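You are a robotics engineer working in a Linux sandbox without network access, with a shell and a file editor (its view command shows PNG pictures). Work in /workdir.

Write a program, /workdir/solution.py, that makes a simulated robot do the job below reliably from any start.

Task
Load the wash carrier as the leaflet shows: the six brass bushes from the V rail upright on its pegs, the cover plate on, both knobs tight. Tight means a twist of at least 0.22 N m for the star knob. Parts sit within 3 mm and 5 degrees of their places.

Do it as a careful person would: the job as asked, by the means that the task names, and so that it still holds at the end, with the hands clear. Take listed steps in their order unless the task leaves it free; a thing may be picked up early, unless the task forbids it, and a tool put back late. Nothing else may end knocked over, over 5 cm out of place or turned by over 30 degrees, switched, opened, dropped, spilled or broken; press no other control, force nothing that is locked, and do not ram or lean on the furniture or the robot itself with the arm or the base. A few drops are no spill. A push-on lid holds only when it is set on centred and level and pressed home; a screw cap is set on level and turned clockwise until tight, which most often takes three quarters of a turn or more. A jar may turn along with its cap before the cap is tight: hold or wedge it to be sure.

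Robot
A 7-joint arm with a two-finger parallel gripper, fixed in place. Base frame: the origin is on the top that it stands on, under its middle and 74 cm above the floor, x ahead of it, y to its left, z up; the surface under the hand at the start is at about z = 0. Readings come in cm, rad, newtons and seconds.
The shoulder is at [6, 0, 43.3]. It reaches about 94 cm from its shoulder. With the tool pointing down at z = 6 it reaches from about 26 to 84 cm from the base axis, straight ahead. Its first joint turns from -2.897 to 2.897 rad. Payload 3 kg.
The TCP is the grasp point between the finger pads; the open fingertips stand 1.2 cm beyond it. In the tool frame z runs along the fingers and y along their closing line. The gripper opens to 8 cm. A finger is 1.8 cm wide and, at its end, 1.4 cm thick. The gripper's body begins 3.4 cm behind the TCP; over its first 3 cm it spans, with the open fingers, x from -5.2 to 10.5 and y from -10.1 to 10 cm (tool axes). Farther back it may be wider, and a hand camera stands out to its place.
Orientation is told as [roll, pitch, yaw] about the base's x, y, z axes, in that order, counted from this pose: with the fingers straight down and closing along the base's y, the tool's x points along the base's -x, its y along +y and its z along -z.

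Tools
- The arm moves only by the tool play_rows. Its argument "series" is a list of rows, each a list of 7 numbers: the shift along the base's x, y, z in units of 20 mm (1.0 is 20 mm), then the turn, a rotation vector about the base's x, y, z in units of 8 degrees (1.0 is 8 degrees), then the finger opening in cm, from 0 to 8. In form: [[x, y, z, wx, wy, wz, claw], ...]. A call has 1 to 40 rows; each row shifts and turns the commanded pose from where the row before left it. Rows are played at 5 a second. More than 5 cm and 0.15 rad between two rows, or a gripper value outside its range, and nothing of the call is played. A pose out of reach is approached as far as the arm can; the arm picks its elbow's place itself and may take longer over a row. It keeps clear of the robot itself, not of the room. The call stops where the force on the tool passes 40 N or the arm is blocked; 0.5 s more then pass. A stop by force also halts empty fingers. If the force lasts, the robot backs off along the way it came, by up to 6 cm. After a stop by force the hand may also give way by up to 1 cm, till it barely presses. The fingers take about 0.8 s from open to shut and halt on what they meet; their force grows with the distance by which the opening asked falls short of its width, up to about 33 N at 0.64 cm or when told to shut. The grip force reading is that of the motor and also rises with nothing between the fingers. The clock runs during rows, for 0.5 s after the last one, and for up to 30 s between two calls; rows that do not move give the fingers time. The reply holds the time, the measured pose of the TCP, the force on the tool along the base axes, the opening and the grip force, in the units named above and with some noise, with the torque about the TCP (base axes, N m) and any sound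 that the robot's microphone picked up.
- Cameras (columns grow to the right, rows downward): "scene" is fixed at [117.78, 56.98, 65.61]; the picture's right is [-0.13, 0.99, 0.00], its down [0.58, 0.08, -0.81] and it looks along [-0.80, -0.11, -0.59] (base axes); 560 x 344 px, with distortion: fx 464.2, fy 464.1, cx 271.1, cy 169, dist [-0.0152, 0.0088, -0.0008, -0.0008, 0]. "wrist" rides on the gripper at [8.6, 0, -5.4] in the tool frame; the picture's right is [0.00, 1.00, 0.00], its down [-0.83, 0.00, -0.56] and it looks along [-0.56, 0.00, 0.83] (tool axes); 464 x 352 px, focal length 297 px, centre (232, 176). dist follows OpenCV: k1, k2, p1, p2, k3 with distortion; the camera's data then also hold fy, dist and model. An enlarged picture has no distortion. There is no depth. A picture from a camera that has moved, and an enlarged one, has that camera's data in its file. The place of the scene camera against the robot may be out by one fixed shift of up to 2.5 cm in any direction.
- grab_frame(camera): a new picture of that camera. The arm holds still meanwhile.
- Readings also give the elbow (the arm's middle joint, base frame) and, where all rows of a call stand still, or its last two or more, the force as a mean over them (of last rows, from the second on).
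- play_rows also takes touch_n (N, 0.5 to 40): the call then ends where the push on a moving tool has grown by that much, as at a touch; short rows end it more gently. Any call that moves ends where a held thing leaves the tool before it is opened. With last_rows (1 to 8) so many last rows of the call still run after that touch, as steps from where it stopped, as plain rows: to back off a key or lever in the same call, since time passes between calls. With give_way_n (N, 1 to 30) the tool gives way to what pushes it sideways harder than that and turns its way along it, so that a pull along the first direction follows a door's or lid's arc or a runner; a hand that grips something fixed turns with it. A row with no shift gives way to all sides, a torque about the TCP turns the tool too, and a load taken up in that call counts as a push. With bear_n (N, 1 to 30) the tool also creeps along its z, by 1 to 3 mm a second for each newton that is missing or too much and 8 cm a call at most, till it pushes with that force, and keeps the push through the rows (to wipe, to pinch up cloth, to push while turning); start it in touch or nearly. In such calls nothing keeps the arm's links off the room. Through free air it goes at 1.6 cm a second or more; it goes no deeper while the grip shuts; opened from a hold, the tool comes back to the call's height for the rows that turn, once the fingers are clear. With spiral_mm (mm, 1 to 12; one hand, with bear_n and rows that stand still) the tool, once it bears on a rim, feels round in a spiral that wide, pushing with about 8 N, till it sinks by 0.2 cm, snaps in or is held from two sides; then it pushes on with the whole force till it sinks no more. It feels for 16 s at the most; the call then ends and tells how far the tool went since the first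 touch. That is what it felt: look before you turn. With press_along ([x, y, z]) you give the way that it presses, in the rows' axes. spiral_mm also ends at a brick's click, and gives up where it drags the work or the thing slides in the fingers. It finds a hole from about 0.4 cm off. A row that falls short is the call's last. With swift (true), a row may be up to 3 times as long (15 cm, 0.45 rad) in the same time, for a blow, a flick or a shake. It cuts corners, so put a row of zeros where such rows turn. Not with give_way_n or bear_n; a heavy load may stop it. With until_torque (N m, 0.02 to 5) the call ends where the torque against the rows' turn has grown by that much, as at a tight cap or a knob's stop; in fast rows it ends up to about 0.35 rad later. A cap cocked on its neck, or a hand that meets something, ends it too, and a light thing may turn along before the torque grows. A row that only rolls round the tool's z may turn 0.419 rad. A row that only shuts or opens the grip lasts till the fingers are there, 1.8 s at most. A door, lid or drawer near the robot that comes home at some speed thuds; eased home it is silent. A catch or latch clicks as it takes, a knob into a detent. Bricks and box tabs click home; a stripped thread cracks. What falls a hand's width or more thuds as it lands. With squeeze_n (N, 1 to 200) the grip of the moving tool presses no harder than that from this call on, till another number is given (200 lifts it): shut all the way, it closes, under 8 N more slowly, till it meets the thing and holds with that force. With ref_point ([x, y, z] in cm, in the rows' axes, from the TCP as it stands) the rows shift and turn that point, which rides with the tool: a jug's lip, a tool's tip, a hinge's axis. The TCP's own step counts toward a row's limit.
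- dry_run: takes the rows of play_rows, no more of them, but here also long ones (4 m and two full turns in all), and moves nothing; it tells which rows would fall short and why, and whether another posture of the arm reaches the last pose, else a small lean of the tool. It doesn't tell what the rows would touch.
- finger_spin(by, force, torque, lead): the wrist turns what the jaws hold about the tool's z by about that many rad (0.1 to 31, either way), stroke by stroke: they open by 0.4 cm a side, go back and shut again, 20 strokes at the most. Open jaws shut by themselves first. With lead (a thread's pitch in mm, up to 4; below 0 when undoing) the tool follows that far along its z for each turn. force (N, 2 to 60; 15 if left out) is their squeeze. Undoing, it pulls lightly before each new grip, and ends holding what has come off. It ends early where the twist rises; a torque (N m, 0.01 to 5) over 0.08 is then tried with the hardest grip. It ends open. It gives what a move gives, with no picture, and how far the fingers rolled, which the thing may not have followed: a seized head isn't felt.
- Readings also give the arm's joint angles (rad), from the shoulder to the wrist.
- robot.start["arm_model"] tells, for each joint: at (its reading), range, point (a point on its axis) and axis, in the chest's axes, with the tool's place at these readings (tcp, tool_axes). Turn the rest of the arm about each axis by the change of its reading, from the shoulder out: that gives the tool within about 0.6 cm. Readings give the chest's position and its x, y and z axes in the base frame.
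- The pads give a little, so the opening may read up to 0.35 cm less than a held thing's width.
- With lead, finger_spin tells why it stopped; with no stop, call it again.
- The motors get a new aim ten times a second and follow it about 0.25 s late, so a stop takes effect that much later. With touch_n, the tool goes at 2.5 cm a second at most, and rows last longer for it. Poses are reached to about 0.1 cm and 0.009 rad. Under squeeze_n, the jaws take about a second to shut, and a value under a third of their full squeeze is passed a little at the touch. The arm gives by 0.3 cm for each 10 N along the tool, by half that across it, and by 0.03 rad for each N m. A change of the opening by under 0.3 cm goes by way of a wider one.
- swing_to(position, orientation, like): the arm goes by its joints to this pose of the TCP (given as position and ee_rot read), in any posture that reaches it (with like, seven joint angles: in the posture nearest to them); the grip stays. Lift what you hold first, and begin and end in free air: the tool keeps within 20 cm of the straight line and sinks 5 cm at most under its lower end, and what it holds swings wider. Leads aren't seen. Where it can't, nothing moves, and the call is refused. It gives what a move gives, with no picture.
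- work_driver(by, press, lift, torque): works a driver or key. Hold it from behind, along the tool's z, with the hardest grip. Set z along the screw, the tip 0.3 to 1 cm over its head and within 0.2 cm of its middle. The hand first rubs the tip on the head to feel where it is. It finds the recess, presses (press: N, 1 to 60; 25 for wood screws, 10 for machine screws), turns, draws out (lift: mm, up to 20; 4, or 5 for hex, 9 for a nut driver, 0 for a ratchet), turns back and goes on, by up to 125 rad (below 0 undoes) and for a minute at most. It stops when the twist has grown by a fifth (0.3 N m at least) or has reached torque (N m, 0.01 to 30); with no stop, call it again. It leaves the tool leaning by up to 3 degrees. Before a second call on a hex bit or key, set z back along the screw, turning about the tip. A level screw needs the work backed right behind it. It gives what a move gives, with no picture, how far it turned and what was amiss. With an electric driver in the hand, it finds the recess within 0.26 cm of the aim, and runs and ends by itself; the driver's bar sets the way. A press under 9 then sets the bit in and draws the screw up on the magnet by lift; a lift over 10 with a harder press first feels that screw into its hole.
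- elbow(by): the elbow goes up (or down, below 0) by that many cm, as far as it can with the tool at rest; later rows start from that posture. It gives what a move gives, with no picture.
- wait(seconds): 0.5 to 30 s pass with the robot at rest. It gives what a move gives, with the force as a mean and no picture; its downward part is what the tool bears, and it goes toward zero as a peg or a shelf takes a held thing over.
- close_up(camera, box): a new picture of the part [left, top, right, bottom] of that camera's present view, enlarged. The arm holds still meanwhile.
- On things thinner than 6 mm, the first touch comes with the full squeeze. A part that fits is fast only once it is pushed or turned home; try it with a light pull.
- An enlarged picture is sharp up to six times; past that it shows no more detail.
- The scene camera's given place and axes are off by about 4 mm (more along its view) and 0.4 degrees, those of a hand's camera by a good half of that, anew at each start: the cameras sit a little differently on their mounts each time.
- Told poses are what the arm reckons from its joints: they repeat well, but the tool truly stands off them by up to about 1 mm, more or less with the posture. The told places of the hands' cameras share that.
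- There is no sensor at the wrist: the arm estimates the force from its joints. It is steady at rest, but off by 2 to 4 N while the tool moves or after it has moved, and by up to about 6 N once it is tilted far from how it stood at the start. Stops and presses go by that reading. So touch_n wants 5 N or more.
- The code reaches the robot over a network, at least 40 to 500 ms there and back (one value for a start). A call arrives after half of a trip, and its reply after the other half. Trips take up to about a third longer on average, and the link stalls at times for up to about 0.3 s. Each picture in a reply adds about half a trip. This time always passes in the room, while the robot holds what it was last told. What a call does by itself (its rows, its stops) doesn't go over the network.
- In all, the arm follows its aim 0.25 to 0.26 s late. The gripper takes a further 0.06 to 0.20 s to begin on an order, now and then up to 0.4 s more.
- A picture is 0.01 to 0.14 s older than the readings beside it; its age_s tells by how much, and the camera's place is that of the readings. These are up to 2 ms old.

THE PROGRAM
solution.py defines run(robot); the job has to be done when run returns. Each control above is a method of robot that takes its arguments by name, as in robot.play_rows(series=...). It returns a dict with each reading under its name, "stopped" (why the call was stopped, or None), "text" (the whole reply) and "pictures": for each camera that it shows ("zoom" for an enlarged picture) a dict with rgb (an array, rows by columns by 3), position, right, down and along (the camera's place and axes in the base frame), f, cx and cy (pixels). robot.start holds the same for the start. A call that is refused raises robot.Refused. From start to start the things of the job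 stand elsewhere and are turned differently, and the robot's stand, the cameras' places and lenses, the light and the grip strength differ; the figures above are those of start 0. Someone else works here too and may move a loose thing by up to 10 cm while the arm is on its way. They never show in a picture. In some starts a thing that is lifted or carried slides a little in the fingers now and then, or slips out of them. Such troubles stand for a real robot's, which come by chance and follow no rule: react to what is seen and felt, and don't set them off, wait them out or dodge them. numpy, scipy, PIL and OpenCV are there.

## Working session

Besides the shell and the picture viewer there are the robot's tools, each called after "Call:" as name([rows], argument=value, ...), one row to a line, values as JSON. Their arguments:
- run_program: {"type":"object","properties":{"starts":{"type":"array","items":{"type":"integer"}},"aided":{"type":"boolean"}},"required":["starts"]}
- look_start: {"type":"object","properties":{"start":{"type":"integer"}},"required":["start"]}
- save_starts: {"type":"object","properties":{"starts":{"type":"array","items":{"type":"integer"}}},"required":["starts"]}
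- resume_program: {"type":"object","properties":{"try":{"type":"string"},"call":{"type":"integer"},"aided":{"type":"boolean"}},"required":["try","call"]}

Start 0 reads:
time: 0.0
position: [31.21, 43.72, 32.35]
ee_rot: [0.0, 0.0, 0.0]
wrist_force: [0.0, 0.0, 0.0]
moment: [0.0, 0.0, 0.0]
finger_gap: 8.0
grip_force: 0.1
joint angles: [1.047, 0.021, 0.0, 2.346, 0.0, 0.775, 1.047]
elbow: [10.41, 7.69, 74.71]
chest position: [-0.01, 0.01, 43.29]
chest axes: [[1.0, 0.0002, 0.0], [-0.0002, 1.0, 0.0], [0.0, 0.0, 1.0]]
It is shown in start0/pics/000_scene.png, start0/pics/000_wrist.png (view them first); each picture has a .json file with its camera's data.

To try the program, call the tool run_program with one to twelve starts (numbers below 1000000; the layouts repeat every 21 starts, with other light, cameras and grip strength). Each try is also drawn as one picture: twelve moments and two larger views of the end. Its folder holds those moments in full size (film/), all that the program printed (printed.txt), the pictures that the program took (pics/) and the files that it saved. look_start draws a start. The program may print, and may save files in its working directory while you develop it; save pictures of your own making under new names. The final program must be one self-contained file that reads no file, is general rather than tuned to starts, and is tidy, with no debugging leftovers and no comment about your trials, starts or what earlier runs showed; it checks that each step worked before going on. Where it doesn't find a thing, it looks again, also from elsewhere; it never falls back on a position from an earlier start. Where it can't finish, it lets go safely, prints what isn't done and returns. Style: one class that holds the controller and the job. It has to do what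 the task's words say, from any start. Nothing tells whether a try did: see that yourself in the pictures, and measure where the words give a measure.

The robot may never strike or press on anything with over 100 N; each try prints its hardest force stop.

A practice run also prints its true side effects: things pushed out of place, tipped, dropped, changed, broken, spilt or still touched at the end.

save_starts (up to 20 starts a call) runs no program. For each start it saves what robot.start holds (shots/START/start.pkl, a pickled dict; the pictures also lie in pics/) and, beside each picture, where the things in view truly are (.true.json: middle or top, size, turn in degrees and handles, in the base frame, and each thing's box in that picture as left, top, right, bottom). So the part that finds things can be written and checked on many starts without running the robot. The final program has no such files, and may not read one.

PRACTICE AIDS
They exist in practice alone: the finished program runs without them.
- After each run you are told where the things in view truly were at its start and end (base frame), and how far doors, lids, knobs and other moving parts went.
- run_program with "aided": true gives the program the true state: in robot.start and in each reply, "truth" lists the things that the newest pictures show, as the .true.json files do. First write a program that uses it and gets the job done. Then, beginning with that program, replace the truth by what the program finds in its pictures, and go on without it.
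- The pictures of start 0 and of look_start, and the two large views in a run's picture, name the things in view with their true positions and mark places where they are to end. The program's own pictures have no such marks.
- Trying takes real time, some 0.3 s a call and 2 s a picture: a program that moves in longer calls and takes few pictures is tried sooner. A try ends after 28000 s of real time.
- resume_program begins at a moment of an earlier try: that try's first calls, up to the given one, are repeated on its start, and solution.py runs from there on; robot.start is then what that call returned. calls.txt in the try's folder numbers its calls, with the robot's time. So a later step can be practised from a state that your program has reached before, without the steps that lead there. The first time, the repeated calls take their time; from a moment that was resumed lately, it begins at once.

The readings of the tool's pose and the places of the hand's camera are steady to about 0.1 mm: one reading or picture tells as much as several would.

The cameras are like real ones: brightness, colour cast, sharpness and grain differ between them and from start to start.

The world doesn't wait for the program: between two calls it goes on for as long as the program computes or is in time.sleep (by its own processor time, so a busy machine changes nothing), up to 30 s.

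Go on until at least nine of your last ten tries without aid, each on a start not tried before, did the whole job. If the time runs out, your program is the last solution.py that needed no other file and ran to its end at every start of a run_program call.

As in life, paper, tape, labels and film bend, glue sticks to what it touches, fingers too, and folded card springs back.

```bash
cd /workdir; ls -laR . | head -50; cat start0/pics/*.json; nproc; free -g; python3 -V; pip list 2>/dev/null
```

```text
.:
total 16
drwxr-xr-x  4 agent agent 4096 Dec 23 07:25 .
drwxr-xr-x 22 root  root  4096 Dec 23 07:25 ..
drwxr-xr-x  2 agent agent 4096 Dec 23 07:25 pics
drwxr-xr-x  3 agent agent 4096 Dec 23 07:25 start0

./pics:
total 8
drwxr-xr-x 2 agent agent 4096 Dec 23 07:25 .
drwxr-xr-x 4 agent agent 4096 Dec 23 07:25 ..

./start0:
total 12
drwxr-xr-x 3 agent agent 4096 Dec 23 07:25 .
drwxr-xr-x 4 agent agent 4096 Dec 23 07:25 ..
drwxr-xr-x 2 agent agent 4096 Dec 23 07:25 pics

./start0/pics:
total 504
drwxr-xr-x 2 agent agent   4096 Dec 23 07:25 .
drwxr-xr-x 3 agent agent   4096 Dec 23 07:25 ..
-rw-r--r-- 1 agent agent    276 Jan  1  1970 000_scene.json
-rw-r--r-- 1 agent agent 282294 Jan  1  1970 000_scene.png
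-rw-r--r-- 1 agent agent    192 Jan  1  1970 000_wrist.json
-rw-r--r-- 1 agent agent 214162 Jan  1  1970 000_wrist.png
{"position": [117.78, 56.98, 65.61], "right": [-0.1305, 0.9914, 0.0], "down": [0.5802, 0.0764, -0.8109], "along": [-0.8039, -0.1058, -0.5852], "f": 464.2, "cx": 271.1, "cy": 169.0, "fy": 464.1, "dist": [-0.0152, 0.0088, -0.0008, -0.0008, 0], "model": "radial", "age_s": 0.139}{"position": [22.66, 43.7, 37.87], "right": [-0.0004, 1.0, -0.0002], "down": [0.8269, 0.0004, 0.5625], "along": [0.5625, 0.0001, -0.8269], "f": 296.7, "cx": 232.0, "cy": 176.0, "age_s": 0.122}2
               total        used        free      shared  buff/cache   available
Mem:               3           0           3           0           0           3
Swap:              0           0           0
Python 3.13.15
```

View /workdir/start0/pics/000_scene.png

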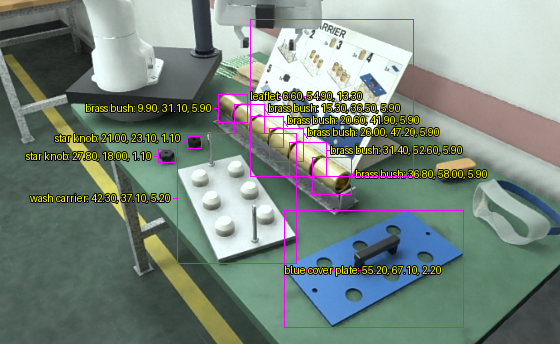

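View /workdir/start0/pics/000_wrist.png

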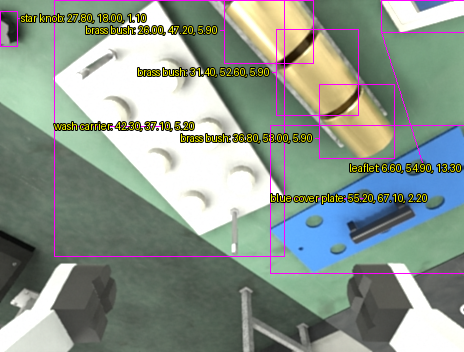

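Call:
save_starts(starts=[0,1,2,3,4,5,6,7,8,9,10,11,12,13,14,15,16,17,18,19])

```text
shots/0: start.pkl, pics/000_scene.true.json, pics/000_wrist.true.json
shots/1: start.pkl, pics/000_scene.true.json, pics/000_wrist.true.json
shots/2: start.pkl, pics/000_scene.true.json, pics/000_wrist.true.json
shots/3: start.pkl, pics/000_scene.true.json, pics/000_wrist.true.json
shots/4: start.pkl, pics/000_scene.true.json, pics/000_wrist.true.json
shots/5: start.pkl, pics/000_scene.true.json, pics/000_wrist.true.json
shots/6: start.pkl, pics/000_scene.true.json, pics/000_wrist.true.json
shots/7: start.pkl, pics/000_scene.true.json, pics/000_wrist.true.json
shots/8: start.pkl, pics/000_scene.true.json, pics/000_wrist.true.json
shots/9: start.pkl, pics/000_scene.true.json, pics/000_wrist.true.json
shots/10: start.pkl, pics/000_scene.true.json, pics/000_wrist.true.json
shots/11: start.pkl, pics/000_scene.true.json, pics/000_wrist.true.json
shots/12: start.pkl, pics/000_scene.true.json, pics/000_wrist.true.json
shots/13: start.pkl, pics/000_scene.true.json, pics/000_wrist.true.json
shots/14: start.pkl, pics/000_scene.true.json, pics/000_wrist.true.json
shots/15: start.pkl, pics/000_scene.true.json, pics/000_wrist.true.json
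shots/16: start.pkl, pics/000_scene.true.json, pics/000_wrist.true.json
shots/17: start.pkl, pics/000_scene.true.json, pics/000_wrist.true.json
shots/18: start.pkl, pics/000_scene.true.json, pics/000_wrist.true.json
shots/19: start.pkl, pics/000_scene.true.json, pics/000_wrist.true.json
```

Call:
look_start(start=1)

```text
time: 0.0
position: [27.51, -46.29, 34.56]
ee_rot: [0.0, 0.0, 0.0]
wrist_force: [0.0, 0.0, 0.0]
moment: [0.0, 0.0, 0.0]
finger_gap: 7.99
grip_force: 0.0
joint angles: [-1.119, -0.002, -0.017, 2.307, 0.0, 0.836, -1.136]
elbow: [9.5, -7.4, 74.89]
chest position: [0.0, -0.01, 43.3]
chest axes: [[1.0, 0.0, 0.0], [0.0, 1.0, 0.0], [0.0, 0.0, 1.0]]
pictures: runs/002_start1/pics/000_scene.png, runs/002_start1/pics/000_wrist.png
```

```bash
cd /workdir; ls -R shots/0 runs; cat shots/0/pics/*.true.json; python3 -c "
import pickle
d=pickle.load(open('shots/0/start.pkl','rb'))
for k,v in d.items():
    if k=='pictures':
        for c,p in v.items(): print(c,{a:(b if a!='rgb' else b.shape) for a,b in p.items()})
    else: print(k,repr(v))
"; python3 -c "
import numpy,scipy,cv2,PIL;print(numpy.__version__,scipy.__version__,cv2.__version__,PIL.__version__)"; python3 -c "import matplotlib"
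```

```text
runs:
002_start1

runs/002_start1:
pics

runs/002_start1/pics:
000_scene.json
000_scene.png
000_wrist.json
000_wrist.png

shots/0:
pics
start.pkl

shots/0/pics:
000_scene.json
000_scene.png
000_scene.true.json
000_wrist.json
000_wrist.png
000_wrist.true.json
{"time_s": 0.0, "things": [{"name": "wash carrier", "centre": [42.3, 37.1, 5.2], "size": [31.0, 16.0, 10.3], "yaw": 31.0, "tilt": 0, "foot_top_z": [0.0, 10.3], "box": [177, 133, 296, 263]}, {"name": "brass bush", "centre": [9.9, 31.1, 5.9], "size": [5.3, 5.3, 6.7], "yaw": 135.0, "tilt": 90, "foot_top_z": [3.3, 8.6], "box": [218, 94, 247, 122]}, {"name": "brass bush", "centre": [15.3, 36.5, 5.9], "size": [5.3, 5.3, 6.7], "yaw": 135.0, "tilt": 90, "foot_top_z": [3.3, 8.6], "box": [234, 104, 264, 133]}, {"name": "brass bush", "centre": [20.6, 41.9, 5.9], "size": [5.3, 5.3, 6.7], "yaw": 135.0, "tilt": 90, "foot_top_z": [3.3, 8.6], "box": [251, 116, 283, 147]}, {"name": "brass bush", "centre": [26.0, 47.2, 5.9], "size": [5.3, 5.3, 6.7], "yaw": 135.0, "tilt": 90, "foot_top_z": [3.3, 8.6], "box": [269, 128, 303, 161]}, {"name": "brass bush", "centre": [31.4, 52.6, 5.9], "size": [5.3, 5.3, 6.7], "yaw": 135.0, "tilt": 90, "foot_top_z": [3.3, 8.6], "box": [289, 142, 326, 176]}, {"name": "brass bush", "centre": [36.8, 58.0, 5.9], "size": [5.3, 5.3, 6.7], "yaw": 135.0, "tilt": 90, "foot_top_z": [3.3, 8.6], "box": [312, 157, 351, 194]}, {"name": "blue cover plate", "centre": [55.2, 67.1, 2.2], "size": [31.0, 14.6, 4.4], "yaw": 129.0, "tilt": 0, "foot_top_z": [0.0, 4.4], "box": [284, 210, 463, 327]}, {"name": "star knob", "centre": [27.8, 18.0, 1.1], "size": [3.5, 3.5, 2.2], "yaw": 103.0, "tilt": 0, "foot_top_z": [0.0, 2.2], "box": [158, 149, 175, 162]}, {"name": "star knob", "centre": [21.0, 23.1, 1.1], "size": [3.5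, 3.5, 2.2], "yaw": 85.0, "tilt": 0, "foot_top_z": [0.0, 2.2], "box": [187, 136, 201, 148]}, {"name": "leaflet", "centre": [6.6, 54.9, 13.3], "size": [42.0, 19.3, 26.5], "yaw": 45.0, "tilt": 0, "foot_top_z": [0.0, 26.5], "box": [250, 19, 413, 176]}]}{"time_s": 0.0, "things": [{"name": "wash carrier", "centre": [42.3, 37.1, 5.2], "size": [31.0, 16.0, 10.3], "yaw": 31.0, "tilt": 0, "foot_top_z": [0.0, 10.3], "box": [54, 0, 284, 256]}, {"name": "brass bush", "centre": [9.9, 31.1, 5.9], "size": [5.3, 5.3, 6.7], "yaw": 135.0, "tilt": 90, "foot_top_z": [3.3, 8.6]}, {"name": "brass bush", "centre": [15.3, 36.5, 5.9], "size": [5.3, 5.3, 6.7], "yaw": 135.0, "tilt": 90, "foot_top_z": [3.3, 8.6]}, {"name": "brass bush", "centre": [20.6, 41.9, 5.9], "size": [5.3, 5.3, 6.7], "yaw": 135.0, "tilt": 90, "foot_top_z": [3.3, 8.6]}, {"name": "brass bush", "centre": [26.0, 47.2, 5.9], "size": [5.3, 5.3, 6.7], "yaw": 135.0, "tilt": 90, "foot_top_z": [3.3, 8.6], "box": [224, 0, 313, 63]}, {"name": "brass bush", "centre": [31.4, 52.6, 5.9], "size": [5.3, 5.3, 6.7], "yaw": 135.0, "tilt": 90, "foot_top_z": [3.3, 8.6], "box": [276, 29, 358, 115]}, {"name": "brass bush", "centre": [36.8, 58.0, 5.9], "size": [5.3, 5.3, 6.7], "yaw": 135.0, "tilt": 90, "foot_top_z": [3.3, 8.6], "box": [319, 84, 394, 158]}, {"name": "blue cover plate", "centre": [55.2, 67.1, 2.2], "size": [31.0, 14.6, 4.4], "yaw": 129.0, "tilt": 0, "foot_top_z": [0.0, 4.4], "box": [270, 125, 464, 273]}, {"name": "star knob", "centre": [27.8, 18.0, 1.1], "size": [3.5, 3.5, 2.2], "yaw": 103.0, "tilt": 0, "foot_top_z": [0.0, 2.2], "box": [0, 11, 17, 46]}, {"name": "star knob", "centre": [21.0, 23.1, 1.1], "size": [3.5, 3.5, 2.2], "yaw": 85.0, "tilt": 0, "foot_top_z": [0.0, 2.2]}, {"name": "leaflet", "centre": [6.6, 54.9, 13.3], "size": [42.0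, 19.3, 26.5], "yaw": 45.0, "tilt": 0, "foot_top_z": [0.0, 26.5], "box": [381, 0, 464, 32]}]}stopped None
text 'time: 0.0\nposition: [31.21, 43.72, 32.35]\nee_rot: [0.0, 0.0, 0.0]\nwrist_force: [0.0, 0.0, 0.0]\nmoment: [0.0, 0.0, 0.0]\nfinger_gap: 8.0\ngrip_force: 0.1\njoint angles: [1.047, 0.021, 0.0, 2.346, 0.0, 0.775, 1.047]\nelbow: [10.41, 7.69, 74.71]\nchest position: [-0.01, 0.01, 43.29]\nchest axes: [[1.0, 0.0002, 0.0], [-0.0002, 1.0, 0.0], [0.0, 0.0, 1.0]]'
time 0.0
position [31.21, 43.72, 32.35]
ee_rot [0.0, 0.0, 0.0]
wrist_force [0.0, 0.0, 0.0]
moment [0.0, 0.0, 0.0]
finger_gap 8.0
grip_force 0.1
joint angles [1.047, 0.021, 0.0, 2.346, 0.0, 0.775, 1.047]
elbow [10.41, 7.69, 74.71]
chest position [-0.01, 0.01, 43.29]
chest axes [[1.0, 0.0002, 0.0], [-0.0002, 1.0, 0.0], [0.0, 0.0, 1.0]]
scene {'position': array([117.78,  56.98,  65.61]), 'right': array([-0.1305,  0.9914,  0.    ]), 'down': array([ 0.5802,  0.0764, -0.8109]), 'along': array([-0.8039, -0.1058, -0.5852]), 'f': 464.2, 'cx': 271.1, 'cy': 169.0, 'fy': 464.1, 'dist': array([-0.0152,  0.0088, -0.0008, -0.0008,  0.    ]), 'model': 'radial', 'age_s': 0.139, 'rgb': (344, 560, 3)}
wrist {'position': array([22.66, 43.7 , 37.87]), 'right': array([-4.e-04,  1.e+00, -2.e-04]), 'down': array([8.269e-01, 4.000e-04, 5.625e-01]), 'along': array([ 5.625e-01,  1.000e-04, -8.269e-01]), 'f': 296.7, 'cx': 232.0, 'cy': 176.0, 'age_s': 0.122, 'rgb': (352, 464, 3)}
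arm_model {'at': [1.0472, 0.02025, 0.00052, 2.34642, -0.00035, 0.77475, 1.0479], 'range': [[-2.86234, 2.86234], [-1.72788, 1.72788], [-2.86234, 2.86234], [0.10472, 3.03687], [-2.86234, 2.86234], [-0.57596, 3.12414], [-3.64774, 2.07694]], 'point': [[6.0, 0.0, 0.0], [6.0, 0.0, 0.0], [6.32, 0.55, 31.6], [10.44, 7.7, 31.43], [26.81, 36.08, 9.77], [26.81, 36.08, 9.77], [31.21, 43.71, -0.93]], 'axis': [[0.0, 0.0, 1.0], [-0.866, 0.5, 0.0], [0.0101, 0.0175, 0.9998], [-0.8663, 0.4996, 0.0], [0.3496, 0.6061, -0.7144], [-0.8664, 0.4994, -0.0002], [0.0003, 0.0001, -1.0]], 'slides': [False, False, False, False, False, False, False], 'tcp': [31.21, 43.71, -10.93], 'tool_axes': [[-1.0, 0.0, -0.0003], [0.0, 1.0, 0.0001], [0.0003, 0.0001, -1.0]]}
2.3.5 1.16.1 4.12.0 12.3.0Traceback (most recent call last):
  File "<string>", line 1, in <module>
    import matplotlib
ModuleNotFoundError: No module named 'matplotlib'
```

```bash
cd /workdir; mkdir -p tmp; python3 -c "
from PIL import Image
import glob
for cam in ['scene','wrist']:
  for g in range(2):
    ims=[Image.open(f'shots/{i}/pics/000_{cam}.png') for i in range(g*10,g*10+10)]
    w,h=ims[0].size
    print([i.size for i in ims])
    M=Image.new('RGB',(w*3,h*4))
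    for i,im in enumerate(ims): M.paste(im,((i%3)*w,(i//3)*h))
    M.save(f'tmp/{cam}{g}.png')
"
```

```text
[(560, 344), (560, 344), (560, 344), (560, 344), (560, 344), (560, 344), (560, 344), (560, 344), (560, 344), (560, 344)]
[(560, 344), (560, 344), (560, 344), (560, 344), (560, 344), (560, 344), (560, 344), (560, 344), (560, 344), (560, 344)]
[(464, 352), (464, 352), (464, 352), (464, 352), (464, 352), (464, 352), (464, 352), (464, 352), (464, 352), (464, 352)]
[(464, 352), (464, 352), (464, 352), (464, 352), (464, 352), (464, 352), (464, 352), (464, 352), (464, 352), (464, 352)]
```

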